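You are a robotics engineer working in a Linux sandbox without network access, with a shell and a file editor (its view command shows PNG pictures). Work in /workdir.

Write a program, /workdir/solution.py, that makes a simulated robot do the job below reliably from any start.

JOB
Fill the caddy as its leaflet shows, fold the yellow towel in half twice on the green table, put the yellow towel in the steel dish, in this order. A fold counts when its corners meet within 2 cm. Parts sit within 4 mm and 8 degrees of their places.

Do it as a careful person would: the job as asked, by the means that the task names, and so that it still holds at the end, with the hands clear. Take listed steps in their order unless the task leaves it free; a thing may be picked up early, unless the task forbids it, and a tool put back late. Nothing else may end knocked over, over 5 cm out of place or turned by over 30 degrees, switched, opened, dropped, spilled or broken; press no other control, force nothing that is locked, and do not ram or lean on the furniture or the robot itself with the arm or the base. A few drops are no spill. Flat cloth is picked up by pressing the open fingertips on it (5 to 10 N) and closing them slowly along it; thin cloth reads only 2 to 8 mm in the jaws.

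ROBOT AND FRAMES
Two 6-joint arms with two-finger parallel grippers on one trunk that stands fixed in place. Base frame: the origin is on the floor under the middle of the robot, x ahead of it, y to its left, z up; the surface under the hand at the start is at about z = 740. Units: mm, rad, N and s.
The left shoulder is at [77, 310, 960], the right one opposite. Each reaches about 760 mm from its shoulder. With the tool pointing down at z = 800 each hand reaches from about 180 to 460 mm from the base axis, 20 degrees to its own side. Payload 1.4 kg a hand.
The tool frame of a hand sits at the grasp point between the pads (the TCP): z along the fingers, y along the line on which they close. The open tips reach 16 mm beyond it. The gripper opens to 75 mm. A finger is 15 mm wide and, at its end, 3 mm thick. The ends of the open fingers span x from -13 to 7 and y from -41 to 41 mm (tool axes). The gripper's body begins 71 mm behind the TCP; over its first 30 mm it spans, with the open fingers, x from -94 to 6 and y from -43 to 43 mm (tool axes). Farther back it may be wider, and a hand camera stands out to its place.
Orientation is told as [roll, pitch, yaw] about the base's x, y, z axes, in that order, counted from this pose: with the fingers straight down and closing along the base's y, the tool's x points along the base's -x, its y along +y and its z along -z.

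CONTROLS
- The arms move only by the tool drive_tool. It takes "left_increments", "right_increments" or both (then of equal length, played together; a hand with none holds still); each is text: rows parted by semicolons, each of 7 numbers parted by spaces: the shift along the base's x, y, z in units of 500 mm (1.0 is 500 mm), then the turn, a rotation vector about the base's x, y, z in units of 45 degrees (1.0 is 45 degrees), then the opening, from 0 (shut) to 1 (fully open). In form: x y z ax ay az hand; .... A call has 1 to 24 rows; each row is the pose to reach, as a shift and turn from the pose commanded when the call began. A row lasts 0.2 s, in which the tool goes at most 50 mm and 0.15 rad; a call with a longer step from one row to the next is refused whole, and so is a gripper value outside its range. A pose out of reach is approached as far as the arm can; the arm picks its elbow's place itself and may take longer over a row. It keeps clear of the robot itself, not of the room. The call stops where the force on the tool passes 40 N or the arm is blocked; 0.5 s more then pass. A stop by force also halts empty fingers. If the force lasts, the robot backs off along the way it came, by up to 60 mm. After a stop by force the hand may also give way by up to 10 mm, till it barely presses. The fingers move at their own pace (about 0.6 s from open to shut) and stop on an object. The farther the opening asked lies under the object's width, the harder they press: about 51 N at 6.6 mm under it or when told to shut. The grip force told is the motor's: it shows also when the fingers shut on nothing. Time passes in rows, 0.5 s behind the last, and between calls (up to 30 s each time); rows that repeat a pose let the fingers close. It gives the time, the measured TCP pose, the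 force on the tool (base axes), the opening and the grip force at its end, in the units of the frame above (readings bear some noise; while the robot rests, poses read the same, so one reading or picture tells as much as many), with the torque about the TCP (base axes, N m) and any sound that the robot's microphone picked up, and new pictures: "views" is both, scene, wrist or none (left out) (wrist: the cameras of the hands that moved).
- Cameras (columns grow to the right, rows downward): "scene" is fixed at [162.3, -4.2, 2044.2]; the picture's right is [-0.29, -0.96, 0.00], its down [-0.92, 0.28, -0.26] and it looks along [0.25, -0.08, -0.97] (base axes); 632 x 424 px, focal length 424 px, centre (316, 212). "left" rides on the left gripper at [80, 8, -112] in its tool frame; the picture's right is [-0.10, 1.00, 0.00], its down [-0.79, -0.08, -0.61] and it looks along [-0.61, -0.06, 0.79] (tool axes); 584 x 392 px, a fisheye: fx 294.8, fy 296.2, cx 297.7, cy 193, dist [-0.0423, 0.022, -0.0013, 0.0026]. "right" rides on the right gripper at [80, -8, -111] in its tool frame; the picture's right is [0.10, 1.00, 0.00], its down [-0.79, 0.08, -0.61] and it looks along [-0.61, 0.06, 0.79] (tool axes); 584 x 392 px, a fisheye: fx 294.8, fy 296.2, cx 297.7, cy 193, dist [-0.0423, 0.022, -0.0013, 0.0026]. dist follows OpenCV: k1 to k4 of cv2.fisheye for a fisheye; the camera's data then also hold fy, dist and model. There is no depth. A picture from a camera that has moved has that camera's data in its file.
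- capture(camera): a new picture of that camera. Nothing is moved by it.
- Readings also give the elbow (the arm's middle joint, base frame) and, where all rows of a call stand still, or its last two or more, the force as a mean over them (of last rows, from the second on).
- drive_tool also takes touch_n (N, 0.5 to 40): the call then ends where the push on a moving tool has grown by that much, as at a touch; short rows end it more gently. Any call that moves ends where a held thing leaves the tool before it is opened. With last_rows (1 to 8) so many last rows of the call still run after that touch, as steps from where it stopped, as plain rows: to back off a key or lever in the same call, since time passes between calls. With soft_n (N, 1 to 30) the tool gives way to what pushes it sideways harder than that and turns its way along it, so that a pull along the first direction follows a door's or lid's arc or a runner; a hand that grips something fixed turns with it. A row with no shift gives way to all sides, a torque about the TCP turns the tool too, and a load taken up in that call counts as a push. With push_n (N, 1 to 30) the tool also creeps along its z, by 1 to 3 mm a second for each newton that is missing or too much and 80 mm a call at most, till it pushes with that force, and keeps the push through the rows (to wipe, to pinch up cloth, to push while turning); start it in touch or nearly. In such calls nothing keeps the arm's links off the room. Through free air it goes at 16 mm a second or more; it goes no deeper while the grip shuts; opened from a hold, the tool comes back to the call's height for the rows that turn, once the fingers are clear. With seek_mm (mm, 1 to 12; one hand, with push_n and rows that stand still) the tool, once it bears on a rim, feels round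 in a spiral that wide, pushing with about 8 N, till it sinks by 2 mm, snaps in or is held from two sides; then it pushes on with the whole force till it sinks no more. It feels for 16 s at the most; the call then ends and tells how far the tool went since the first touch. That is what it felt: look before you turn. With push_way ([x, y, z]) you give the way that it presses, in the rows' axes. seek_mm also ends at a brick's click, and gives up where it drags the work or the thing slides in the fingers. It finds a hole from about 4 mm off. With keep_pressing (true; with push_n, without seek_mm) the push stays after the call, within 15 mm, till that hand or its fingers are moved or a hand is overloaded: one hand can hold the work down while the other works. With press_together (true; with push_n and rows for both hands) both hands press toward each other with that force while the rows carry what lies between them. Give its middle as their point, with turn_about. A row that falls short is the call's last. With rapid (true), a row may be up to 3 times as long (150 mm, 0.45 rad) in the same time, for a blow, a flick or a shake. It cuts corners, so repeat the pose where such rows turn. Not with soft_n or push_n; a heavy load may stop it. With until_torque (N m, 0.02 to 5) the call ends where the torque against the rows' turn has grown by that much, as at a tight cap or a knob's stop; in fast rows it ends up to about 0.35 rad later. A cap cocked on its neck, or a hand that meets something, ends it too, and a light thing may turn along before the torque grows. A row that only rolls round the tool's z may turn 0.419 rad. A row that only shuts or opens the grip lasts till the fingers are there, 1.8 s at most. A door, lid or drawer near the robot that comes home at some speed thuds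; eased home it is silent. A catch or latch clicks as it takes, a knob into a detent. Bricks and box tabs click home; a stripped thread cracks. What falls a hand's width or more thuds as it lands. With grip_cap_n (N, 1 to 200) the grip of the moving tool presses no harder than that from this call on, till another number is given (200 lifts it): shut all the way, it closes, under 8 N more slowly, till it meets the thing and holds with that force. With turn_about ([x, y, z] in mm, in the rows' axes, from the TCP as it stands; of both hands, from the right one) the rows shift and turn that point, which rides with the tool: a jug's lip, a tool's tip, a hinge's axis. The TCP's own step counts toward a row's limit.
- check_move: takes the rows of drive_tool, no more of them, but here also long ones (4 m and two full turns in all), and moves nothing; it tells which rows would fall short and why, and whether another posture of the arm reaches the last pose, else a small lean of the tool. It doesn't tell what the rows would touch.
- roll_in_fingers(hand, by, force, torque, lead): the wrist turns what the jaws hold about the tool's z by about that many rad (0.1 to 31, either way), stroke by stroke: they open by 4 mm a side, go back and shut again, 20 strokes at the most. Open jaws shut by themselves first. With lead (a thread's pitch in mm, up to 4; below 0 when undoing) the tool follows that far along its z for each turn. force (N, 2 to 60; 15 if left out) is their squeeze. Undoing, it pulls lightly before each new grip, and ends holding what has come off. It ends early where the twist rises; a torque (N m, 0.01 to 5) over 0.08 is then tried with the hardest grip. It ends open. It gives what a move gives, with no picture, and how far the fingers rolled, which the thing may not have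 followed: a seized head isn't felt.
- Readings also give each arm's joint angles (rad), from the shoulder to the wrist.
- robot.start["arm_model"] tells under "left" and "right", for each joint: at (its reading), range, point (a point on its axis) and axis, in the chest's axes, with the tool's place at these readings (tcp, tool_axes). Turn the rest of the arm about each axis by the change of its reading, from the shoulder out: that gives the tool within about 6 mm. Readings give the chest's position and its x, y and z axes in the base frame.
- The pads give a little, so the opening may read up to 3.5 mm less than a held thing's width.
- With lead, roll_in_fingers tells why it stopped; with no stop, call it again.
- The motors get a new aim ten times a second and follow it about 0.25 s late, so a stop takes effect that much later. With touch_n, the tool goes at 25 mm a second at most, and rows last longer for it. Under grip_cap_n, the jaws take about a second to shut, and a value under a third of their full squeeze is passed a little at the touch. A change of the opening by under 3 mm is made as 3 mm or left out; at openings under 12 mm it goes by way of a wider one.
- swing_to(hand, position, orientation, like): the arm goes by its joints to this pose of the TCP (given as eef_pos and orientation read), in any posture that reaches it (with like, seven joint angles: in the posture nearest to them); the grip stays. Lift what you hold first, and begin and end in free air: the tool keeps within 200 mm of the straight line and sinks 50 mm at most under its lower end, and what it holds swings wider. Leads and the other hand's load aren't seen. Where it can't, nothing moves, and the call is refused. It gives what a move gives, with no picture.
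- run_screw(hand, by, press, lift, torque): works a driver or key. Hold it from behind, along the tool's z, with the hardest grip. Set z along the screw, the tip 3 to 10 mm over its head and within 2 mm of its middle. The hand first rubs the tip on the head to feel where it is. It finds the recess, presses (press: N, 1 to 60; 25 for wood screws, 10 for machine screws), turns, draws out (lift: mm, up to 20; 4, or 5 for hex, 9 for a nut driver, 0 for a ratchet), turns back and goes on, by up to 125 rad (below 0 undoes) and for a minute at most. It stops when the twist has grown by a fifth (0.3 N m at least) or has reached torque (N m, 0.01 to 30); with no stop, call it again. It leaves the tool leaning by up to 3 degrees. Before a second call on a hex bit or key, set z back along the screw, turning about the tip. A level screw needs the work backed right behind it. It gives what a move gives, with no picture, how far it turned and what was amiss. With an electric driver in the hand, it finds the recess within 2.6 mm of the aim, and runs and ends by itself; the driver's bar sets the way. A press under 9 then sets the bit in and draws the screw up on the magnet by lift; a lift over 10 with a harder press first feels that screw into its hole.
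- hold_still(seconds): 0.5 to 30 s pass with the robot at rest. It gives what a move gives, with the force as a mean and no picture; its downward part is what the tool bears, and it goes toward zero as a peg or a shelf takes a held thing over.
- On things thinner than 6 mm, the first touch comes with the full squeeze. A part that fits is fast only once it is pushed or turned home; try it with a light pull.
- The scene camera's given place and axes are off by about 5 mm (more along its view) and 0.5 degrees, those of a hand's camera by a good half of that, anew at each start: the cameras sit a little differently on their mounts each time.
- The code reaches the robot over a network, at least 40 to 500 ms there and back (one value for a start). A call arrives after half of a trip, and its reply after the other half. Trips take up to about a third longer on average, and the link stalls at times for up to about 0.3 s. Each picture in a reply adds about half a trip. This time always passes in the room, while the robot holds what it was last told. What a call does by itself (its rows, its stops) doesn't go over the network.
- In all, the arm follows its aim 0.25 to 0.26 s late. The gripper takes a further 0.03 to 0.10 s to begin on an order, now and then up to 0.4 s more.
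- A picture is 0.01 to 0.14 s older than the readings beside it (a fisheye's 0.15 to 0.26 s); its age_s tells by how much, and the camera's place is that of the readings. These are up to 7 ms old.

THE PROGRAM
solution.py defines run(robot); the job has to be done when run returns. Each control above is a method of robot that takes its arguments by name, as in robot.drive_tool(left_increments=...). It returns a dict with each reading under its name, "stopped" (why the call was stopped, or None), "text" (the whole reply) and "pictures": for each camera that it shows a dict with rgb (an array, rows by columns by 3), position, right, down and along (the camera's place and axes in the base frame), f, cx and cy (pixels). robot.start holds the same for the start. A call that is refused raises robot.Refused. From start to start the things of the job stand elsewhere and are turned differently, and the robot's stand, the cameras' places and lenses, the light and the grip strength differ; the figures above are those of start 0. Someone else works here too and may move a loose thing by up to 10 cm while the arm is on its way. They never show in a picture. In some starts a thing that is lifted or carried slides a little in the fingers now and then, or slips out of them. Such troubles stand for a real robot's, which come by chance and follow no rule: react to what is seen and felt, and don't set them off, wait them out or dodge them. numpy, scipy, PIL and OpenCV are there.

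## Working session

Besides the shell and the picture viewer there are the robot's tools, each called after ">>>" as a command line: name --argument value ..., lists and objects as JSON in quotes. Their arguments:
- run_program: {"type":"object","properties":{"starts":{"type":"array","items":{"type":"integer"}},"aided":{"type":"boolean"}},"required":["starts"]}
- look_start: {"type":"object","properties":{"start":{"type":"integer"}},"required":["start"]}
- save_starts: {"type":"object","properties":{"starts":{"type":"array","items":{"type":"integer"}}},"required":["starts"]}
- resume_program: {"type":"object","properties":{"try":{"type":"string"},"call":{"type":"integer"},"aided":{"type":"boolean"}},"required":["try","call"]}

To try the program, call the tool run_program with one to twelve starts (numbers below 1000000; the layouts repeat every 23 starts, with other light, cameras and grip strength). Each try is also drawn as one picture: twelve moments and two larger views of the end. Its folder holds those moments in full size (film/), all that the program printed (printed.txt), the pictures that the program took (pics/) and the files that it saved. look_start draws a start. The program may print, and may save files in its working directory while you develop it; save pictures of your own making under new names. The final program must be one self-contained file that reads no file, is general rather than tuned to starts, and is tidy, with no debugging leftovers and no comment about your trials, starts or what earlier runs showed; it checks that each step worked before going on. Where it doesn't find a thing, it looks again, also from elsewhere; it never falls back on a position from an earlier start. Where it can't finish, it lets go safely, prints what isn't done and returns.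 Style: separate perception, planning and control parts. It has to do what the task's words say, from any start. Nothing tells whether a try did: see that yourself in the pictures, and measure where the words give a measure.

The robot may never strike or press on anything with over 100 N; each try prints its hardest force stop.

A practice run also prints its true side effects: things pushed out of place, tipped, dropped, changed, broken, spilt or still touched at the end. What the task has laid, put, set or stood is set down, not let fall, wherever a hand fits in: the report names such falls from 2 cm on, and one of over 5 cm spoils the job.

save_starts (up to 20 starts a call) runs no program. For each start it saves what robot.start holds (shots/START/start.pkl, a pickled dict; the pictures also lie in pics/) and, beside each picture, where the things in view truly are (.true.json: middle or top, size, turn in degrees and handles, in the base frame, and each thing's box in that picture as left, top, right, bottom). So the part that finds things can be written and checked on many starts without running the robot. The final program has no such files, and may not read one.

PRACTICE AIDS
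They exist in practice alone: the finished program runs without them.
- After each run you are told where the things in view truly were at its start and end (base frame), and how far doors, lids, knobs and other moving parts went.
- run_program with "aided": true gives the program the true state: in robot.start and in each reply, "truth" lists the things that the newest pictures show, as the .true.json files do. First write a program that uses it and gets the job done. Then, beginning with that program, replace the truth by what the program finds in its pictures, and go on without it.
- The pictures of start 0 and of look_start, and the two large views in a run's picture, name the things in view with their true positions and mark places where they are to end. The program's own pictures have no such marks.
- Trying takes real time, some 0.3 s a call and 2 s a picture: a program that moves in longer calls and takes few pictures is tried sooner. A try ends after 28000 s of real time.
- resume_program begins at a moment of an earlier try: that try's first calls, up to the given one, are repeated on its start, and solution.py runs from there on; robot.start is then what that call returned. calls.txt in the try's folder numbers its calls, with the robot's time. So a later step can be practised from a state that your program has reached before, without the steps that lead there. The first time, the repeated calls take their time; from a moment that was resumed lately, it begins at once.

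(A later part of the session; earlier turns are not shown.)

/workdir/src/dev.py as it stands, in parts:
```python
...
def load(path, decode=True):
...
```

```bash
cd /workdir; cat w/tops.py; python w/tops.py 018; ls runs/018_start1; cat src/d_towel.py
```

```text
import sys,glob; sys.path.insert(0,'/workdir/w'); from mont import mont
import numpy as np
runs=sorted(glob.glob(f'/workdir/runs/{sys.argv[1]}*')); sc=float(sys.argv[2]) if len(sys.argv)>2 else .75
F=[sorted(glob.glob(r+'/top_*.png')) for r in runs]; n=max(map(len,F)); ims=[];lab=[]
for r,f in zip(runs,F):
    ims+=f+[np.zeros((9,9,3),np.uint8)]*(n-len(f)); lab+=[r.split('start')[-1]+' '+x.split('top_')[-1][:-4] for x in f]+['']*(n-len(f))
cols=n*max(1,int(1900/(300*sc*n)))
mont(ims,cols,'/workdir/w/a.png',scale=sc,labels=lab)
calls.txt
dbg.txt
film
film.png
log.pkl
map_142.pkl
map_161.pkl
map_183.pkl
map_202.pkl
map_220.pkl
map_240.pkl
map_261.pkl
map_281.pkl
pics
printed.txt
solution.py
state_caddy.pkl
top_142_hems.png
top_161_hems.png
top_183_hems.png
top_202_hems.png
top_220_hems.png
top_240_hems.png
top_261_hems.png
top_281_hems.png
from c_things import *  # build: drop

# ======================================================================================
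# Perception: the towel
# ======================================================================================
CLOTH_Z = TABLE_Z + 3.0
TOWEL_WIDTH, TOWEL_LENGTH = 278.0, 385.0


def is_towel(rgb):
    r, g, b = rgb[..., 0], rgb[..., 1], rgb[..., 2]
    return (g > 1.6 * b) & (g > 0.74 * r) & (g < 1.04 * r) & (r > 25)


def fit_line(points):
    """A point on the best straight line through the points, its direction and their scatter about it."""
    middle = points.mean(axis=0)
    values, vectors = np.linalg.eigh((points - middle).T @ (points - middle) / len(points))
    direction = vectors[:, -1] * (np.sign(vectors[:, -1] @ (points[-1] - points[0])) or 1.0)
    return middle, direction, math.sqrt(max(values[-2], 0.0))


def crossing(first, second):
    """Where two level lines (point, direction) meet."""
    (p, u), (q, v) = first[:2], second[:2]
    return p + u * np.cross(q - p, v)[2] / (np.cross(u, v)[2] + 1e-9)


class Corner:
    """A corner of the outline; `ahead` leaves it anticlockwise along the outline and `behind` clockwise."""

    def __init__(self, point, ahead, behind, flaw, index):
        self.point, self.ahead, self.behind, self.flaw, self.index = point, ahead, behind, flaw, index
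        self.inward = unit(ahead + behind)

    def placed(self, pose):
        return Corner(pose.to_world(self.point), pose.R @ self.ahead, pose.R @ self.behind, self.flaw, self.index)


class Hem:
    """A short side of the towel that lies free between two corners, named as seen from outside the cloth."""

    def __init__(self, left, right):
        self.left, self.right = left, right
        self.along = unit(right.point - left.point)
        self.flaw = left.flaw + right.flaw


class TowelMap:
    """The towel's outline on the table, put together from views."""

    STEP = 2.0

    def __init__(self, middle, half=450.0, cell=2.0, z=CLOTH_Z):
        self.grid, self.z = Grid(np.asarray(middle)[:2] - half, np.asarray(middle)[:2] + half, cell), z
        self.points = self.grid.points(z)
        self.rgb = np.full(self.points.shape, np.nan, np.float32)
        self.quality = np.zeros(self.grid.shape)
        self.bare = np.zeros(self.grid.shape, bool)
        self.mask = self.bare.copy()
        self.outline = np.zeros((0, 3))
        self.eyes = []

    def add(self, view, hidden=None):
        rgb = view.colours(self.points)
        sight = view.camera.pose.p - self.points
        length = np.linalg.norm(sight, axis=-1)
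        quality = np.where(np.isfinite(rgb[..., 0]), (sight[..., 2] / length) ** 3 * 300.0 / (length + 300.0), 0.0)
        if hidden is not None:
            quality[hidden(view.camera.pose.p, self.points)] = 0.0
        better = quality > self.quality
        self.rgb[better], self.quality[better] = rgb[better], quality[better]
        self.bare |= ndimage.binary_erosion(is_table(rgb) & (quality > 0.1))
        self.eyes.append(view.camera.pose.p)
        self._trace()

    def _trace(self):
        mask = ndimage.binary_closing(is_towel(self.rgb) & ~self.bare, iterations=2)
        labels, count = ndimage.label(ndimage.binary_opening(mask))
        sizes = np.bincount(labels.ravel())[1:] * self.grid.cell ** 2
        if count == 0 or sizes.max() < 1500.0:
            self.mask, self.outline = np.zeros_like(mask), np.zeros((0, 3))
            return
        self.mask = ndimage.binary_fill_holes(ndimage.binary_dilation(labels == sizes.argmax() + 1) & mask)
        fine = cv2.resize(cv2.GaussianBlur(self.mask.astype(np.float32), (0, 0), 0.7), None, fx=2, fy=2)
        contours = cv2.findContours((fine > 0.42).astype(np.uint8), cv2.RETR_EXTERNAL, cv2.CHAIN_APPROX_NONE)[0]
        points = self.grid.place(max(contours, key=len)[:, 0, ::-1] / 2.0 - 0.25, self.z)
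        points = ndimage.gaussian_filter1d(points, 1.0, axis=0, mode="wrap")
        points = points[::-1] if np.cross(points, np.roll(points, -1, axis=0))[:, 2].sum() < 0 else points
        run = np.concatenate([[0.0], np.cumsum(np.linalg.norm(np.diff(points, axis=0), axis=1))])
        self.outline = np.stack([np.interp(np.arange(0.0, run[-1], self.STEP), run, axis) for axis in points.T], 1)

    @property
    def area(self):
        return self.mask.sum() * self.grid.cell ** 2

    @property
    def middle(self):
        return self.points[self.mask].mean(axis=0)

    def doubtful(self, least=0.2):
        """Points of the outline next to which the table has not been seen well."""
        near = ndimage.minimum_filter(self.quality, 7)
        return self.outline[self.grid.lookup(near, self.outline) < least]

    def stretch(self, index, first, last):
        """The outline from `first` to `last` mm onward from the point with this index."""
        steps = np.arange(round(first / self.STEP), round(last / self.STEP), 1 if last > first else -1)
        return self.outline[(index + steps) % len(self.outline)]

    def corners(self):
        """The outline's convex corners, those most like a flat, free corner of the cloth first."""
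        if len(self.outline) < 60:
            return []
        ahead, behind = (np.roll(self.outline, k, axis=0) - self.outline for k in (-10, 10))
        angles = np.arctan2(np.cross(ahead, behind)[:, 2], np.sum(ahead * behind, axis=1)) % (2 * math.pi)
        peaks = (angles == ndimage.minimum_filter1d(angles, 17, mode="wrap")) & (angles < 2.5)
        shade = np.nan_to_num(self.rgb[..., 0])
        seen = ndimage.minimum_filter(self.quality, 5) > 0.05
        corners = []
        for index in np.flatnonzero(peaks):
            lines = [fit_line(self.stretch(index, sign * 6.0, sign * 46.0)) for sign in (1.0, -1.0)]
            point, angle = crossing(*lines), math.acos(np.clip(lines[0][1] @ lines[1][1], -1.0, 1.0))
            blunt = np.linalg.norm(self.stretch(index, -10.0, 10.0) - point, axis=1).min()
            point = point if blunt < 8.0 else self.outline[index]
            patch = point + np.array([a * lines[0][1] + b * lines[1][1]
                                      for a in range(7, 46, 4) for b in range(7, 46, 4) if a + b < 62])
            tones = self.grid.lookup(shade, patch)
            flaw = ((angle - math.pi / 2) / 0.3) ** 2 + (max(blunt - 2.0, 0.0) / 3.0) ** 2
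            flaw += (lines[0][2] ** 2 + lines[1][2] ** 2) / 1.2 ** 2 + (tones.std() / (tones.mean() + 1) / 0.1) ** 2
            if self.grid.lookup(seen, self.stretch(index, -20.0, 20.0)).min() > 0.5:
                corners.append(Corner(point, lines[0][1], lines[1][1], math.sqrt(flaw), index))
        return sorted(corners, key=lambda corner: corner.flaw)

    def corner_near(self, point, reach=30.0):
        near = [corner for corner in self.corners() if np.linalg.norm((corner.point - point)[:2]) < reach]
        return near[0] if near else None

    def hems(self, worst=3.0):
        """The stretches of the outline that are short sides of the towel, the flattest first."""
        hems = []
        for left, right in itertools.permutations([corner for corner in self.corners() if corner.flaw < worst], 2):
            hem, span = Hem(left, right), np.linalg.norm(right.point - left.point)
            run = self.STEP * ((right.index - left.index) % len(self.outline))
            if -35.0 < span - TOWEL_WIDTH < 12.0 and run < 1.15 * span:
                if min(left.ahead @ hem.along, -right.behind @ hem.along) > 0.87:
                    hems.append(hem)
        return sorted(hems, key=lambda hem: hem.flaw)


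class Heap(Thing):
    """The towel as something to keep clear of: a mound over its outline."""

    def __init__(self, towel):
        self.grid, self.middle = towel.grid, towel.middle
        self.gaps = towel.grid.cell * (ndimage.distance_transform_edt(~towel.mask)
                                       - ndimage.distance_transform_edt(towel.mask))

    def distance(self, points):
        gaps, heights = self.grid.lookup(self.gaps, points, 200.0), np.asarray(points)[..., 2] - TABLE_Z
        return np.maximum(np.maximum(gaps + 8.0, heights - 55.0), 0.7 * (gaps + heights))

    def hides(self, eye, points):
        rays = line_of_sight(eye, points)[0]
        return np.any([self.distance(points - back * rays) < -3.0 for back in (10.0, 25.0, 40.0)], axis=0)
```

```bash
cd /workdir && for s in 0 1 2 4; do echo "=== $s"; sed -n '/saved caddy/,$p' runs/018_start$s/dbg.txt | cut -c1-230; done
```

```text
=== 0
145 saved caddy
150 hems corners [[446, -113, 746], [368, -255, 748], [489, -355, 743], [538, -161, 743]] open 0.32 top 802.0  
150    [] maxgap 246.0 e10 [ -78. -142.    2.] e23 [ -49. -194.    0.] e03 [-92.  48.   3.]
150 drag right [ 496.9 -354.1  743. ] 0.58 [ 669.5 -364.5  762.1]
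152 sight right (array([-3.1, -2.3, -0.2]), 0.870543895532435)
158 pinch right 40.0 6.0 tilt 0.0 width 3.8
171 hems corners [[463, -120, 743], [420, -381, 744], [689, -397, 743], [562, -166, 743]] open 0.61 top 785.0  
171    [(array([ 422.3, -377.6]), array([ 694.1, -391.9]), 1.3), (array([ 694.1, -391.9]), array([ 597.8, -123.4]), 3.0)] maxgap 357.0 e10 [ -43. -261.    1.] e23 [ 127. -231.    0.] e03 [-99.  46.   0.]
171 drag right [ 422.3 -377.6  743. ] 0.77 [344.7  49.9 762. ]
173 sight right (array([ 0.4,  0.5, -0.1]), 0.4897671972301247)
179 pinch right 40.0 6.0 tilt 0.0 width 3.8
191 hems corners [[537, -50, 743], [332, 81, 743], [280, -177, 743], [536, -161, 743]] open 0.57 top 787.0  
191    [(array([335.5,  87.5]), array([ 283.8, -167.6]), 1.9), (array([ 283.8, -167.6]), array([ 573.5, -168. ]), 2.9), (array([583.5, -57.4]), array([335.5,  87.5]), 3.9)] maxgap 317.0 e10 [-205.  131.    0.] e23 [-256.  -16.    
194 sight left (array([-3. , -2.1,  0.1]), 0.6146373453067464)
199 pinch left 40.0 6.0 tilt 0.0 width 3.8
201 sight right (array([-7.9,  6.3,  0. ]), 0.7564931179220198)
207 pinch right 40.0 6.0 tilt 0.0 width 3.8
211 hang corners [[395, 28, 838], [291, 34, 1120], [276, -166, 1125], [329, -209, 823]] open 0.15 top 1159.0  
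211    hands [ 298.1   24.7 1132.4] [ 292.1 -164.7 1134.4] e10 [-104.    6.  282.] e23 [-53.  43. 302.]
214 apex corners [[441, 43, 743], [499, 31, 904], [490, -166, 911], [368, -197, 743]] open 0.44 top 940.0  
214    hands [508.8  22.7 914.9] [ 509.9 -162.6  915.8] e10 [ 58. -12. 161.] e23 [122.  31. 168.]
217 lower {'left': None, 'right': array([ 370.9, -195.3,  743. ])}
220 lower {'left': None, 'right': None}
223 lower {'left': array([422.3,  78.1, 743.4]), 'right': array([ 371.1, -197.3,  743. ])}
223 near corners [[441, 43, 744], [432, 32, 807], [425, -165, 809], [368, -197, 743]] open 0.39 top 828.0  
223    hands [443.6  21.3 811.1] [ 444.1 -162.1  809.5] e10 [ -9. -11.  63.] e23 [57. 32. 66.]
226 lower {'left': array([423.9,  76.3, 743. ]), 'right': array([ 371.8, -196.6,  743. ])}
234 left corners [[434, 47, 743], [429, 64, 768], [366, -185, 749], [368, -202, 743]] open 0.4 top 779.0  
234    hands [432.4  46.9 786.8] [ 389.5 -174.4  786.4] e10 [-5. 17. 25.] e23 [-2. 17.  6.]
239 f1 corners [[434, 47, 743], [429, 64, 768], [366, -185, 749], [368, -202, 743]] open 0.4 top 779.0  
239    [449.8 -60.8 743. ] 171 292 2 maxgap 273.0 e10 [-5. 17. 25.] e23 [-2. 17.  6.] e03 [ 66. 249.   0.]
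239 saved f1
248 pinch right 52 9 tilt 19.95 width 7.2
251 mid corners [[424, 49, 743], [471, -46, 893], [368, -157, 748], [374, -189, 743]] open 0.31 top 918.0  
251    tips [474.8 -40.5 891.9] 7.0
254 low corners [[400, -10, 745], [472, -170, 810], [367, -157, 749], [374, -189, 743]] open 0.25 top 834.0  
254    tips [ 476.6 -164.7  809.8] 7.0
257 open corners [[400, -9, 744], [463, -276, 744], [373, -164, 749], [374, -189, 743]] open 0.29 top 811.0  
257    tips [ 476.6 -165.   809. ] 60.0
260 done corners [[400, -9, 744], [463, -276, 744], [373, -164, 749], [374, -189, 743]] open 0.29 top 811.0  
260    tips [ 477.3 -223.3  852.4] 60.0
262 TROUBLE the right hand has not arrived
=== 1
137 saved caddy
142 hems corners [[513, -151, 743], [453, -301, 745], [591, -372, 743], [607, -180, 743]] open 0.3 top 800.0  
142    [] maxgap 234.0 e10 [ -60. -150.    2.] e23 [ -16. -192.    0.] e03 [-94.  29.   0.]
142 drag right [ 585.8 -380.9  743. ] 1.22 [ 668.2 -517.9  761.2]
144 sight right (array([ 1.1, -3.2,  0.7]), 1.0340060618611433)
150 pinch right 40.0 6.0 tilt 14.25 width 2.9
161 hems corners [[500, -157, 743], [475, -371, 744], [687, -536, 743], [699, -200, 746]] open 0.62 top 773.0  
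161    [(array([ 471.4, -379.7]), array([ 680.3, -546.6]), 3.7), (array([ 680.3, -546.6]), array([ 720.3, -287.4]), 4.1)] maxgap 423.0 e10 [ -25. -214.    1.] e23 [ -12. -336.   -3.] e03 [-199.   43.   -3.]
161 drag right [ 471.4 -379.7  743. ] 2.47 [316.5  53.4 762. ]
163 sight right (array([-0.9,  1.9,  0.4]), 3.6087889092266705)
169 pinch right 40.0 6.0 tilt 0.0 width 3.2
183 hems corners [[614, -124, 745], [329, 88, 743], [228, -156, 743], [590, -295, 747]] open 0.81 top 774.0  
183    [(array([327.2,  88.8]), array([ 221.8, -154.3]), 1.5)] maxgap 463.0 e10 [-285.  212.   -2.] e23 [-362.  139.   -4.] e03 [ 24. 171.  -2.]
183 drag right [327.2  88.8 743. ] 0.55 [322.9  49.4 762. ]
185 sight right (array([ 0.6, -0.8,  0.3]), 0.4618720585957816)
191 pinch right 40.0 6.0 tilt 0.0 width 3.8
202 hems corners [[614, -125, 746], [317, 90, 743], [224, -147, 743], [585, -296, 746]] open 0.83 top 774.0  
202    [(array([317. ,  90.2]), array([ 219.8, -143.7]), 1.9)] maxgap 470.0 e10 [-297.  215.   -3.] e23 [-361.  149.   -3.] e03 [ 29. 171.   0.]
202 drag right [317.   90.2 743. ] 0.84 [323.4  49.3 762. ]
204 sight right (array([-2.3,  0.2,  0.4]), 0.377384976830183)
210 pinch right 40.0 6.0 tilt 0.0 width 5.4
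220 hems corners [[615, -126, 746], [311, 91, 744], [224, -148, 743], [583, -296, 747]] open 0.85 top 773.0  
220    [(array([308.1,  94.9]), array([ 219.2, -141.8]), 2.5)] maxgap 473.0 e10 [-304.  217.   -2.] e23 [-359.  148.   -4.] e03 [ 32. 170.  -1.]
220 drag right [308.1  94.9 743. ] 1.28 [326.3  48.7 762. ]
222 sight right (array([-0.7, -1.8,  0.1]), 1.0749513606016825)
227 pinch right 40.0 6.0 tilt 0.0 width 5.8
240 hems corners [[615, -126, 746], [311, 93, 744], [224, -148, 743], [582, -296, 746]] open 0.86 top 772.0  
240    [(array([309.8,  94.8]), array([ 217.3, -145.4]), 1.6)] maxgap 474.0 e10 [-304.  219.   -2.] e23 [-358.  148.   -3.] e03 [ 33. 170.   0.]
240 drag right [309.8  94.8 743. ] 0.65 [324.2  49.1 762. ]
242 sight right (array([-0.4, -0.5,  0.8]), 0.6227103732720054)
248 pinch right 40.0 6.0 tilt 0.0 width 3.8
261 hems corners [[615, -127, 746], [303, 90, 745], [221, -146, 743], [579, -295, 746]] open 0.86 top 772.0  
261    [(array([300.2,  94.2]), array([ 216.2, -143.4]), 2.2)] maxgap 474.0 e10 [-312.  217.   -1.] e23 [-358.  149.   -3.] e03 [ 36. 168.   0.]
261 drag right [300.2  94.2 743. ] 0.95 [325.6  48.8 762. ]
263 sight right (array([-0.1, -4.2, -0.7]), 0.7174689558011708)
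269 pinch right 40.0 6.0 tilt 0.0 width 3.8
281 hems corners [[616, -127, 745], [307, 94, 744], [221, -146, 743], [579, -295, 746]] open 0.86 top 772.0  
281    [(array([305.3,  99.8]), array([ 215.8, -142.2]), 2.5)] maxgap 475.0 e10 [-309.  221.   -1.] e23 [-358.  149.   -3.] e03 [ 37. 168.  -1.]
281 drag right [305.3  99.8 743. ] 1.25 [326.1  48.7 762. ]
283 sight right (array([-1.3, -3.2,  0.2]), 1.1001095801963465)
289 pinch right 40.0 6.0 tilt 0.0 width 3.8
296 TROUBLE no hem of the towel comes free
=== 2
134 saved caddy
139 hems corners [[421, 38, 748], [397, -118, 749], [562, -187, 743], [539, 10, 743]] open 0.36 top 802.0  
139    [(array([ 555.7, -196.4]), array([563.8,  65.1]), 1.7)] maxgap 266.0 e10 [ -24. -156.    1.] e23 [  23. -197.    0.] e03 [-118.   28.    5.]
139 drag right [ 555.7 -196.4  743. ] 0.66 [330.7  69.  762. ]
141 sight right (array([ 3.1,  0.5, -0. ]), 0.6227177445174144)
147 pinch right 40.0 6.0 tilt 5.7 width 3.0
159 hems corners [[458, 123, 743], [333, 175, 760], [255, 19, 743], [501, 8, 743]] open 0.38 top 803.0  
159    [] maxgap 246.0 e10 [-125.   52.   17.] e23 [-246.   11.    0.] e03 [-43. 115.   0.]
159 drag right [534.7  -1.9 743. ] 0.93 [697.3 -85.9 760.4]
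161 sight right (array([ 9.3, -2.9,  0.1]), 1.1611439626549085)
167 pinch right 40.0 6.0 tilt 19.95 width 3.8
175 TROUBLE the right hand has not arrived
=== 4
168 saved caddy
173 hems corners [[459, -97, 743], [342, -203, 750], [457, -333, 743], [554, -105, 743]] open 0.38 top 797.0  
173    [(array([ 452.9, -331.9]), array([537.9, -92.7]), 4.9)] maxgap 248.0 e10 [-117. -106.    7.] e23 [ -97. -228.    0.] e03 [-95.   8.   0.]
173 drag right [ 452.9 -331.9  743. ] 1.91 [331.6  68.5 762. ]
175 sight right (array([-4. ,  0.1, -0.2]), 0.8708583848945943)
180 pinch right 40.0 6.0 tilt 0.0 width 6.8
196 hems corners [[438, 1, 743], [305, 126, 769], [296, 52, 743], [492, -93, 743]] open 0.36 top 794.0  
196    [] maxgap 288.0 e10 [-133.  125.   26.] e23 [-196.  145.    0.] e03 [-54.  94.   0.]
196 drag right [265.6  40.  743. ] 1.56 [ 273.2 -170.8  762. ]
198 sight right (array([-5.1,  4.6, -0.2]), 1.0510586174313272)
204 pinch right 40.0 6.0 tilt 0.0 width 7.9
216 hems corners [[405, -30, 743], [198, -16, 743], [267, -173, 745], [483, -128, 744]] open 0.54 top 776.0  
216    [] maxgap 306.0 e10 [-207.   14.    0.] e23 [-216.  -45.    1.] e03 [-78.  98.  -1.]
216 drag right [ 244.5 -203.5  743. ] 1.1 [ 325.8 -365.4  762. ]
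218 sight right (array([-0.2,  1.2, -0. ]), 0.9399624682586255)
223 pinch right 40.0 6.0 tilt 0.0 width 6.8
235 hems corners [[374, -146, 743], [176, -254, 741], [328, -351, 752], [488, -225, 744]] open 0.58 top 778.0  
235    [(array([337.4, -36.4]), array([ 166.3, -253. ]), 3.3)] maxgap 313.0 e10 [-198. -108.   -2.] e23 [-160. -126.    8.] e03 [-114.   79.   -1.]
235 drag right [337.4 -36.4 743. ] 2.54 [315.2  56.4 762. ]
237 sight right None
242 pinch right 40.0 6.0 tilt 0.0 width 7.9
257 hems corners [[397, 14, 743], [172, -156, 739], [397, -305, 743], [504, -76, 744]] open 0.69 top 774.0  
257    [] maxgap 342.0 e10 [-225. -170.   -4.] e23 [-107. -229.   -1.] e03 [-107.   90.   -1.]
257 drag right [ 391.3 -304.8  743. ] 0.62 [ 558.4 -318.3  762.1]
259 sight right (array([-0.5,  1.2, -0.1]), 0.5077223502998223)
264 pinch right 40.0 6.0 tilt 0.0 width 3.6
277 hems corners [[430, -71, 743], [359, -343, 744], [597, -344, 743], [572, -95, 744]] open 0.67 top 773.0  
277    [(array([ 349.6, -340.1]), array([ 593.1, -336.9]), 1.3)] maxgap 327.0 e10 [ -71. -272.    1.] e23 [  25. -249.   -1.] e03 [-142.   24.   -1.]
277 drag right [ 349.6 -340.1  743. ] 0.65 [322.   49.6 762. ]
279 sight right (array([ 1.3, -0. ,  0. ]), 0.48337127917514694)
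284 pinch right 40.0 6.0 tilt 0.0 width 4.0
296 hems corners [[425, -7, 743], [325, 64, 756], [306, -183, 743], [535, -107, 744]] open 0.45 top 771.0  
296    [(array([301.1,  69.1]), array([ 297. , -181.4]), 2.9)] maxgap 271.0 e10 [-100.   71.   13.] e23 [-229.  -76.   -1.] e03 [-110.  100.   -1.]
296 drag right [301.1  69.1 743. ] 2.06 [320.1  50.4 762. ]
298 sight right (array([15.7, -9.8, -0.2]), 4.224478893760522)
304 pinch right 40.0 6.0 tilt 0.0 width 4.3
314 hems corners [[427, -6, 743], [314, 70, 743], [312, -165, 743], [535, -107, 744]] open 0.43 top 781.0  
314    [] maxgap 283.0 e10 [-113.   76.    0.] e23 [-223.  -58.   -1.] e03 [-108.  101.   -1.]
314 drag right [ 304.6 -163.9  743. ] 0.66 [ 372.5 -330.9  762. ]
316 sight right (array([-1.9,  0.6, -0. ]), 0.46392720687467937)
322 pinch right 40.0 6.0 tilt 0.0 width 5.4
328 TROUBLE no hem of the towel comes free
```

View /workdir/w/a.png

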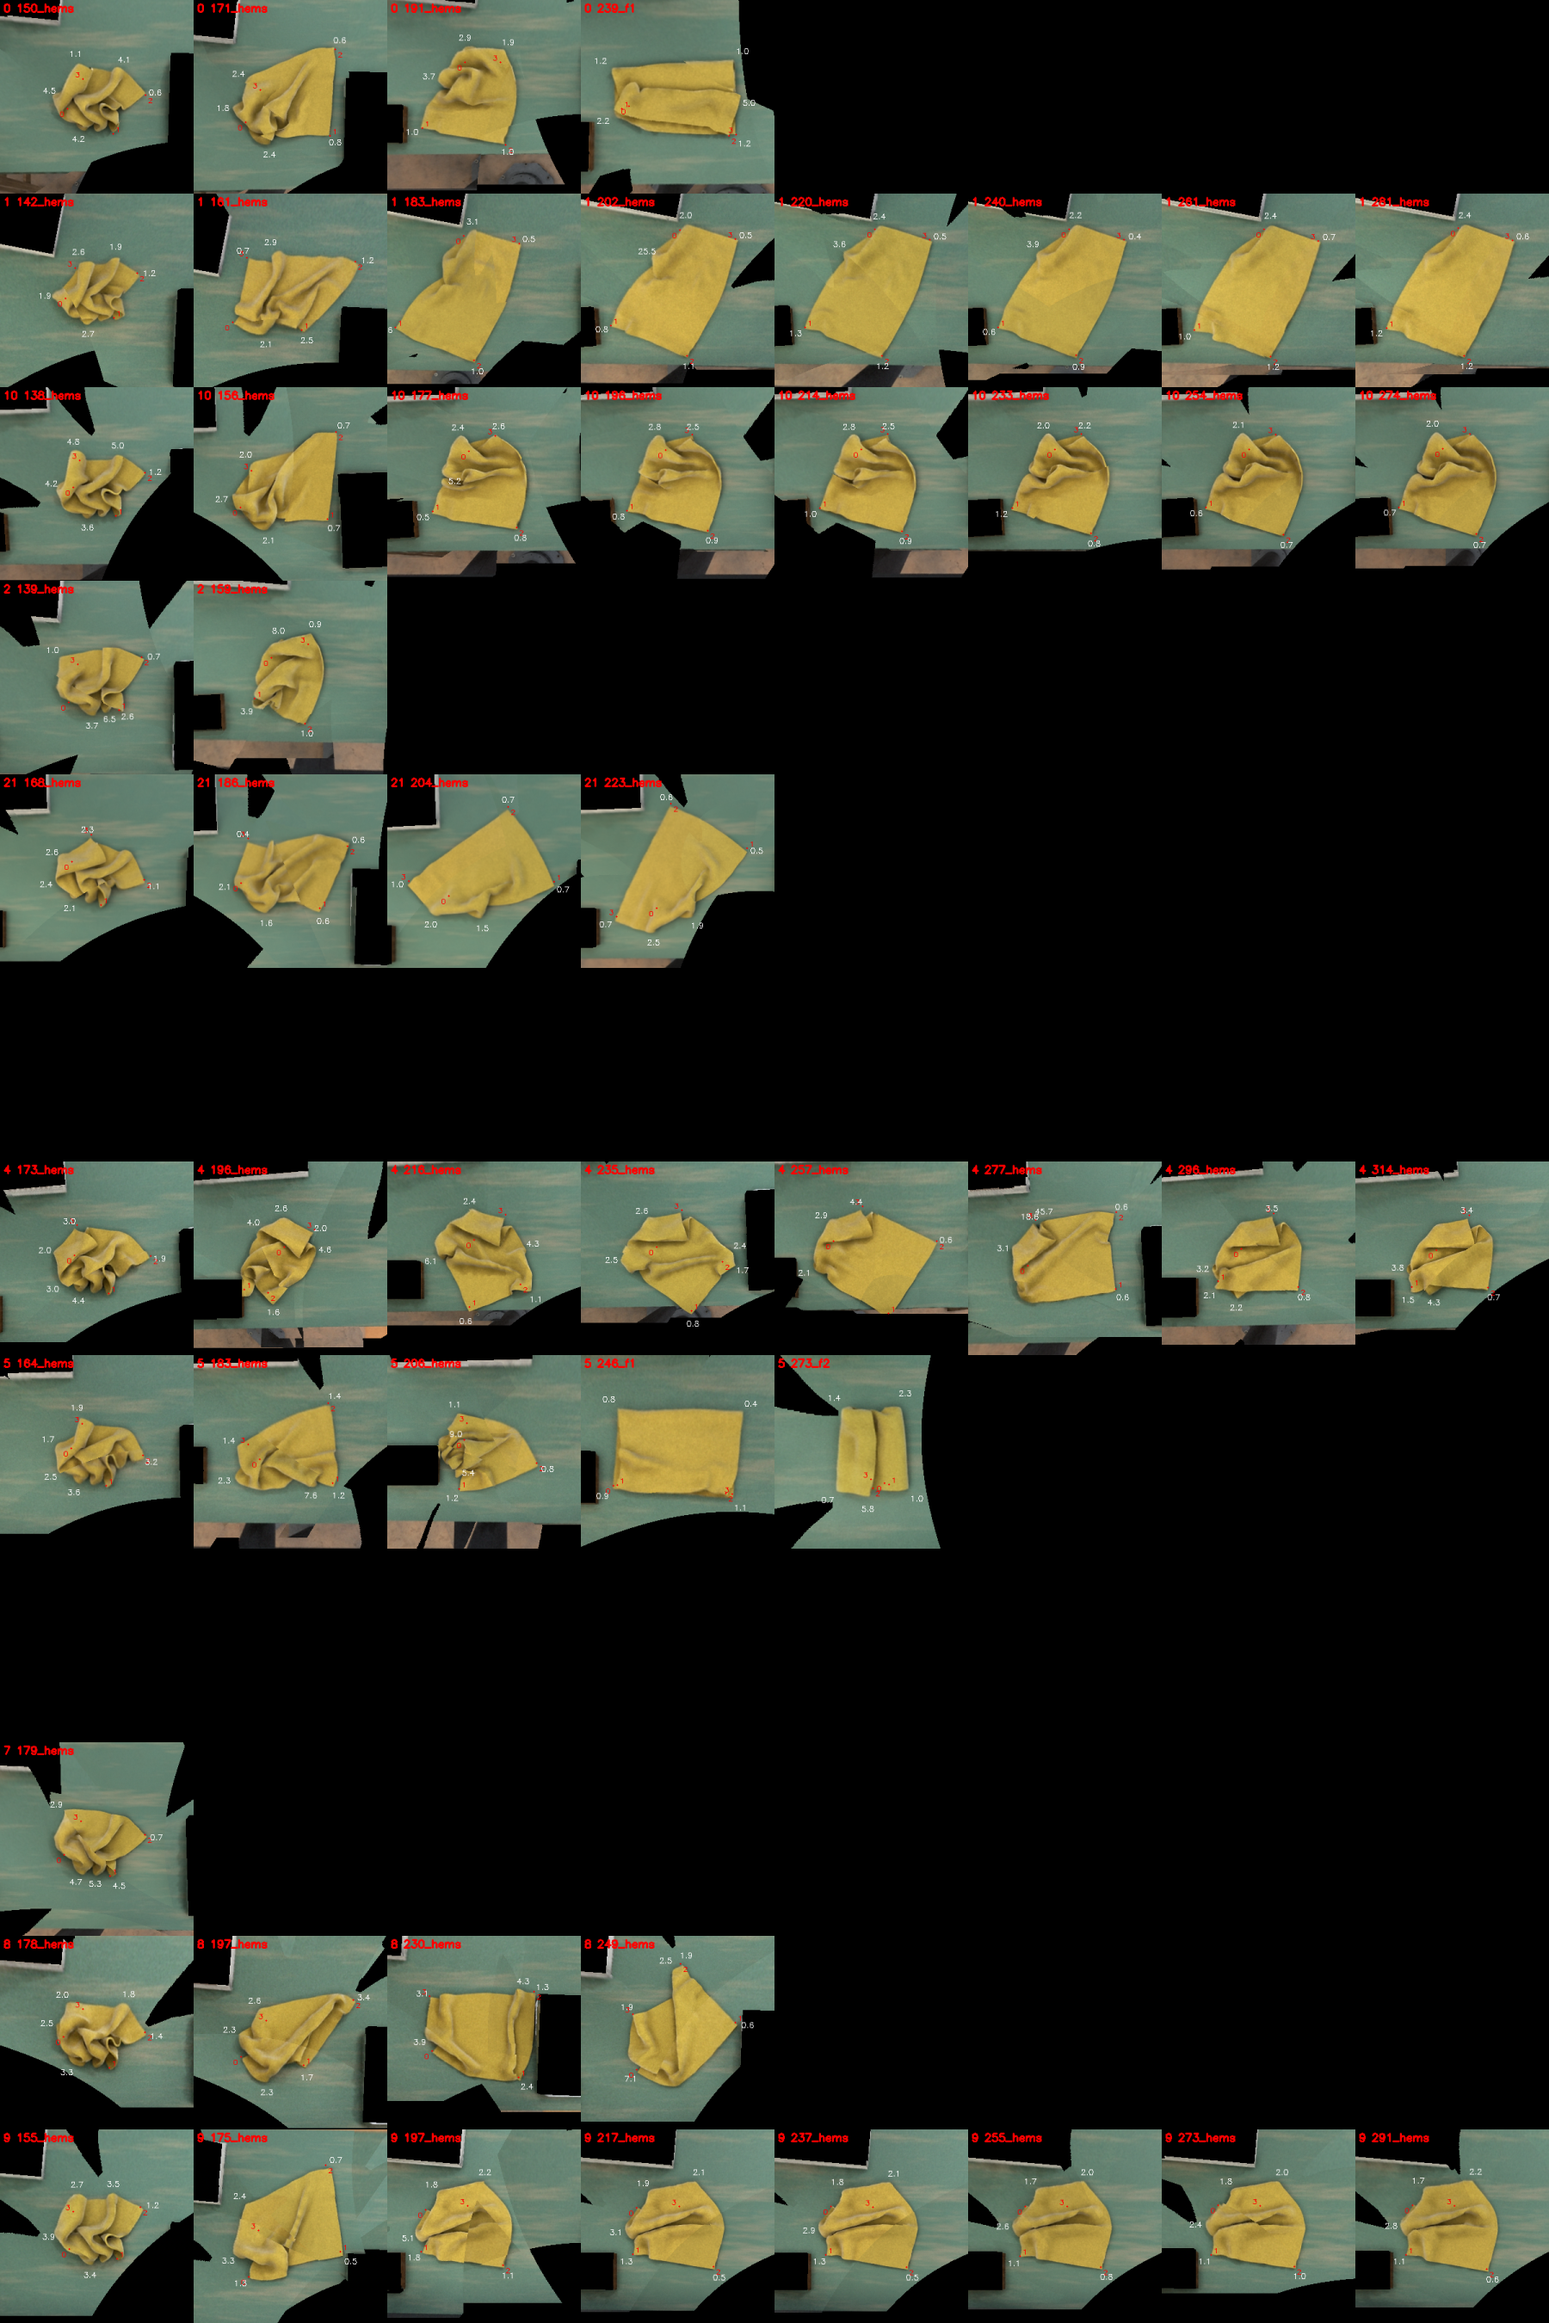

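```bash
cd /workdir && for s in 5 7 8 21; do echo "=== $s"; sed -n '/saved caddy/,$p' runs/018_start$s/dbg.txt | cut -c1-200; done; python - <<'E'
import sys; sys.path.insert(0,'src'); import dev
for s,n in ((0,262),(2,175),(7,195),(8,265),(21,240)):
    L=dev.load(f'runs/018_start{s}/log.pkl',False)
    r=L[n]; print(s,r[1],r[3]['text'][:420].replace('\n',' | ')); print('   ',r[3]['right_joint angles'],r[3]['right_eef_pos'],r[3]['right_wrist_force'], len(r[2].get('right_increments','').split(';')), L[n-1][3]['right_joint angles'])
E
```

```text
=== 5
159 saved caddy
164 hems corners [[462, -148, 743], [347, -257, 752], [440, -371, 743], [538, -183, 743]] open 0.33 top 804.0  
164    [] maxgap 224.0 e10 [-115. -109.    9.] e23 [ -98. -188.    0.] e03 [-76.  35.   0.]
164 drag right [ 473.9 -102.8  743. ] 1.7 [336.7  17.2 762. ]
166 sight right (array([-1.6,  1.1,  0. ]), 1.9736365271834833)
172 pinch right 40.0 6.0 tilt 0.0 width 7.0
183 hems corners [[390, -34, 743], [317, -261, 744], [565, -246, 743], [437, 1, 743]] open 0.54 top 782.0  
183    [(array([ 305.6, -264.2]), array([ 562.1, -250.8]), 2.6)] maxgap 288.0 e10 [ -73. -227.    1.] e23 [ 128. -247.    0.] e03 [-47. -35.   0.]
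183 drag right [ 305.6 -264.2  743. ] 1.17 [322.8  49.4 762. ]
185 sight right (array([0.4, 1.1, 0.1]), 0.7751718039467175)
190 pinch right 40.0 6.0 tilt 0.0 width 3.6
206 hems corners [[449, 51, 743], [296, 67, 743], [376, -172, 743], [501, 43, 743]] open 0.44 top 799.0  
206    [(array([289.4,  68.6]), array([ 368.2, -177.3]), 2.0)] maxgap 252.0 e10 [-153.   16.    0.] e23 [-125. -215.    0.] e03 [-52.   8.   0.]
209 sight left (array([-0.2,  0.3,  0. ]), 1.0459469642117976)
214 pinch left 40.0 6.0 tilt 0.0 width 6.2
216 sight right (array([-1.2,  2.1,  0. ]), 0.3874086498869271)
221 pinch right 40.0 6.0 tilt 0.0 width 6.0
225 hang corners [[313, 70, 811], [277, 31, 1113], [271, -165, 1126], [321, -192, 811]] open 0.13 top 1150.0  
225    hands [ 273.5   24.7 1131.7] [ 271.3 -165.2 1133.1] e10 [-36. -39. 302.] e23 [-50.  27. 315.]
228 apex corners [[363, 89, 743], [484, 37, 897], [485, -162, 912], [344, -179, 743]] open 0.47 top 928.0  
228    hands [483.7  24.8 914.4] [ 488.7 -164.1  914.4] e10 [121. -52. 154.] e23 [141.  17. 169.]
231 lower {'left': array([356.1,  90. , 743.3]), 'right': array([ 335. , -180.9,  743. ])}
231 near corners [[363, 89, 743], [374, 41, 791], [374, -166, 805], [344, -179, 743]] open 0.48 top 819.0  
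231    hands [376.   25.3 805.2] [ 376.9 -165.5  806.2] e10 [ 11. -48.  48.] e23 [30. 13. 62.]
234 lower {'left': array([357.2,  90.3, 743.4]), 'right': array([ 334.6, -180.3,  743. ])}
241 left corners [[359, 94, 743], [360, 85, 749], [341, -168, 749], [340, -183, 743]] open 0.49 top 769.0  
241    hands [368.7  66.9 786.4] [ 350.  -158.8  786.1] e10 [ 1. -9.  6.] e23 [ 1. 15.  6.]
246 f1 corners [[359, 94, 743], [360, 85, 749], [341, -168, 749], [340, -183, 743]] open 0.49 top 769.0  
246    [439.  -54.7 743. ] 202 290 -3 maxgap 278.0 e10 [ 1. -9.  6.] e23 [ 1. 15.  6.] e03 [ 19. 277.   0.]
246 saved f1
253 pinch right 56 9 tilt 0.0 width 8.6
256 hang corners [[353, -165, 743], [354, -173, 749], [355, -236, 962], [374, -247, 950]] open 0.14 top 994.0  
256    tips [ 418.8 -205.7  972.2] 8.6
259 apex corners [[353, -162, 743], [352, -171, 748], [358, -94, 827], [372, -104, 810]] open 0.26 top 848.0  
259    tips [425.9 -63.2 826.9] 8.6
262 low corners [[353, -162, 743], [351, -172, 749], [356, -133, 766], [369, -134, 754]] open 0.24 top 802.0  
262    tips [ 423.4 -114.8  780.6] 8.6
270 done corners [[353, -160, 743], [351, -170, 748], [341, -133, 770], [363, -128, 753]] open 0.26 top 797.0  
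270    tips [ 421.8 -136.1  794. ] 55.6
273 f2 corners [[353, -160, 743], [351, -170, 748], [341, -133, 770], [363, -128, 753]] open 0.26 top 797.0  
273    [ 426.5 -129.8  743. ] 205 161 1 maxgap 44.0 e10 [ -2. -10.   5.] e23 [-22.  -5.  17.] e03 [-10. -32. -10.]
273 saved f2
280 pinch right 70 12 tilt 0.0 width 12.0
283 lift corners [[352, -171, 794], [372, -161, 795], [373, -136, 868], [387, -126, 858]] open 0.17 top 934.0  
283    tips [ 407.6 -130.7  898.6] 12.0
=== 7
174 saved caddy
179 hems corners [[428, -106, 752], [362, -247, 749], [490, -356, 743], [533, -158, 743]] open 0.37 top 802.0  
179    [(array([ 483.4, -361.5]), array([ 567.6, -106. ]), 3.6)] maxgap 258.0 e10 [ -66. -141.   -3.] e23 [ -43. -198.    0.] e03 [-105.   52.    9.]
179 drag right [ 483.4 -361.5  743. ] 0.75 [330.   69.3 762. ]
181 sight right (array([ 2.3, -1.4, -0.1]), 0.6367778751457585)
187 pinch right 40.0 6.0 tilt 0.0 width 3.6
195 TROUBLE the right hand was stopped on its way
=== 8
175 saved caddy
178 hems corners [[403, 20, 743], [307, -121, 749], [417, -231, 743], [489, -40, 743]] open 0.35 top 799.0  
178    [] maxgap 251.0 e10 [ -96. -141.    6.] e23 [ -72. -191.    0.] e03 [-86.  60.   0.]
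178 drag right [ 409.9 -237.4  743. ] 1.37 [ 549.5 -329.9  762.2]
180 sight right (array([-1.8, -0.4, -0. ]), 0.539906654904863)
186 pinch right 40.0 6.0 tilt 0.0 width 3.5
197 hems corners [[405, -8, 745], [379, -203, 744], [581, -356, 743], [516, -87, 743]] open 0.52 top 783.0  
197    [] maxgap 390.0 e10 [ -26. -195.   -1.] e23 [  65. -269.    0.] e03 [-111.   79.    2.]
197 drag right [ 369.5 -206.3  743. ] 1.69 [ 246.  -319.2  762. ]
199 sight right (array([ 4.7, -2.6,  0.3]), 2.2971907418105824)
205 pinch right 40.0 6.0 tilt 0.0 width 0.0
209 sight right (array([-0.8,  7.5, -0.1]), 2.7807458999358006)
215 pinch right 50.0 6.0 tilt 0.0 width 2.7
230 hems corners [[328, -60, 747], [245, -328, 743], [512, -376, 743], [498, -52, 746]] open 0.71 top 775.0  
230    [] maxgap 374.0 e10 [ -83. -268.   -4.] e23 [  14. -324.   -3.] e03 [-170.   -8.    1.]
230 drag right [ 505.3 -379.2  743. ] 1.28 [ 611.2 -205.4  762.2]
232 sight right None
238 pinch right 40.0 6.0 tilt 0.0 width 5.7
249 hems corners [[325, -62, 745], [471, -367, 743], [653, -197, 743], [496, -49, 746]] open 0.63 top 774.0  
249    [(array([ 461.7, -374.7]), array([ 649. , -206.1]), 2.5)] maxgap 355.0 e10 [ 146. -305.   -2.] e23 [ 157. -148.   -3.] e03 [-171.  -13.   -1.]
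249 drag right [ 461.7 -374.7  743. ] 0.6 [328.8  69.8 762. ]
251 sight right (array([-1. ,  2.7, -0.6]), 0.4243109453593953)
258 pinch right 40.0 6.0 tilt 0.0 width 3.8
265 TROUBLE the right hand has not arrived
=== 21
163 saved caddy
168 hems corners [[495, -80, 743], [361, -169, 752], [439, -304, 743], [578, -139, 745]] open 0.33 top 797.0  
168    [] maxgap 231.0 e10 [-134.  -89.    9.] e23 [-139. -165.   -2.] e03 [-83.  59.  -2.]
168 drag right [ 429.9 -304.9  743. ] 1.13 [ 599.9 -401.6  762.4]
170 sight right (array([-5.1,  1.8, -0.7]), 0.41569479807984416)
175 pinch right 40.0 6.0 tilt 0.0 width 8.4
186 hems corners [[492, -83, 743], [414, -327, 744], [605, -413, 743], [630, -104, 743]] open 0.57 top 782.0  
186    [] maxgap 349.0 e10 [ -78. -244.    1.] e23 [ -25. -309.    0.] e03 [-138.   21.    0.]
186 drag right [ 618.  -102.1  743. ] 0.38 [475.2  44.6 762.9]
188 sight right (array([ 2.1, -0.7, -0. ]), 0.3046425517257491)
194 pinch right 40.0 6.0 tilt 25.65 width 3.7
204 hems corners [[433, -39, 744], [477, -365, 744], [710, -223, 743], [480, 85, 744]] open 0.78 top 779.0  
204    [(array([ 464.3, -366.1]), array([ 702. , -220.7]), 1.4), (array([468.3,  91. ]), array([ 362.2, -134.9]), 2.5)] maxgap 450.0 e10 [  44. -326.    0.] e23 [ 230. -308.   -1.] e03 [ -47. -124.   
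204 drag right [468.3  91.  743. ] 1.04 [318.7  46.4 762. ]
206 sight right (array([-0.9,  0.5,  0.1]), 0.9053054448106908)
212 pinch right 40.0 6.0 tilt 19.95 width 3.1
223 hems corners [[343, -50, 744], [529, -330, 744], [668, -94, 743], [317, 73, 746]] open 0.78 top 778.0  
223    [(array([ 517. , -331.1]), array([659.1, -90.9]), 1.1), (array([ 312.9, -158.9]), array([ 517. , -331.1]), 2.4)] maxgap 455.0 e10 [ 186. -280.    0.] e23 [ 351. -167.   -3.] e03 [  26. -123.   
223 drag right [ 312.9 -158.9  743. ] 1.87 [320.5  50.2 762. ]
225 sight right (array([-0.2,  0.9,  0.2]), 1.6720407839471274)
232 pinch right 40.0 6.0 tilt 0.0 width 6.2
240 TROUBLE the right hand has not arrived
0 drive_tool t: 499.6 | left_eef_pos: [266.3, 516.5, 959.3] | left_orientation: [-0.01, -0.08, 0.804] | left_wrist_force: [1.4, -0.1, -0.2] | left_ft_torque: [-0.01, -0.01, 0.02] | left_grip_width: 75.1 | left_finger_force: 0.0 | left_joint angles: [-0.815, 0.197, 0.0, 1.679, 1.185, 1.559, -0.01] | left_elbow: [109.0, 351.9, 1218.9] | right_eef_pos: [435.2, -191.8, 1076.8] | right_orientation: [-0.236, -0.086, 2.053] | right_wrist_force: [0.1, 1.0, 0.
    [0.344, 0.309, 0.0, 1.084, 1.525, 1.457, -1.686] [435.2, -191.8, 1076.8] [0.1, 1.0, 0.3] 9 [-0.068, 0.646, 0.0, 1.517, 1.021, 0.771, -1.665]
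2 drive_tool t: 362.6 | left_eef_pos: [257.7, 515.2, 958.0] | left_orientation: [0.019, -0.04, 0.8] | left_wrist_force: [0.2, 0.1, -0.1] | left_ft_torque: [-0.02, -0.02, 0.02] | left_grip_width: 44.0 | left_finger_force: 0.0 | left_joint angles: [-0.815, 0.209, 0.0, 1.676, 1.216, 1.59, -0.016] | left_elbow: [111.0, 354.0, 1217.9] | right_eef_pos: [211.9, -64.9, 1065.3] | right_orientation: [0.227, -0.377, 0.309] | right_wrist_force: [1.0, 0.1, -0.7] | r
    [0.927, -0.183, 0.0, 1.672, 1.216, 1.595, 0.571] [211.9, -64.9, 1065.3] [1.0, 0.1, -0.7] 14 [0.346, 1.227, 0.0, 0.908, 0.106, 1.569, -0.127]
7 drive_tool t: 365.8 | left_eef_pos: [258.1, 517.4, 960.9] | left_orientation: [0.058, -0.073, 0.777] | left_wrist_force: [-1.1, -0.5, -0.3] | left_ft_torque: [0.03, -0.01, -0.01] | left_grip_width: 75.0 | left_finger_force: 0.0 | left_joint angles: [-0.798, 0.185, 0.0, 1.691, 1.194, 1.627, -0.021] | left_elbow: [108.2, 349.0, 1220.1] | right_eef_pos: [299.0, -194.6, 1073.0] | right_orientation: [0.08, -0.159, -0.214] | right_wrist_force: [-1.3, -0.9
    [0.337, 0.0, 0.0, 1.435, 1.527, 1.587, 0.545] [299.0, -194.6, 1073.0] [-1.3, -0.9, -1.4] 11 [0.827, 0.841, 0.0, 1.262, 1.07, 1.539, 1.773]
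8 drive_tool t: 491.3 | left_eef_pos: [262.2, 522.1, 961.7] | left_orientation: [0.033, -0.085, 0.761] | left_wrist_force: [-0.2, -0.2, 0.1] | left_ft_torque: [0.02, -0.02, 0.0] | left_grip_width: 74.8 | left_finger_force: 0.0 | left_joint angles: [-0.808, 0.197, 0.0, 1.67, 1.189, 1.6, -0.049] | left_elbow: [109.1, 351.9, 1219.2] | right_eef_pos: [361.8, -158.0, 1073.6] | right_orientation: [0.169, -0.087, -0.878] | right_wrist_force: [-0.4, 0.1, -0.1
    [0.326, 0.182, 0.0, 1.25, 1.522, 1.59, 1.194] [361.8, -158.0, 1073.6] [-0.4, 0.1, -0.1] 10 [0.834, 0.826, 0.0, 1.297, 1.023, 1.555, 1.836]
21 drive_tool t: 438.9 | left_eef_pos: [276.1, 527.6, 958.7] | left_orientation: [-0.009, -0.138, 0.763] | left_wrist_force: [0.3, -0.3, 0.6] | left_ft_torque: [0.01, 0.01, 0.02] | left_grip_width: 74.8 | left_finger_force: 0.1 | left_joint angles: [-0.813, 0.201, 0.0, 1.674, 1.129, 1.555, -0.049] | left_elbow: [109.9, 353.2, 1218.9] | right_eef_pos: [307.0, -117.7, 1089.1] | right_orientation: [0.339, -0.175, -0.688] | right_wrist_force: [-0.6, 0.2, 0
    [0.524, -0.08, 0.0, 1.497, 1.346, 1.607, 1.175] [307.0, -117.7, 1089.1] [-0.6, 0.2, 0.5] 9 [0.846, 1.011, 0.0, 0.983, 1.162, 1.58, 0.63]
```

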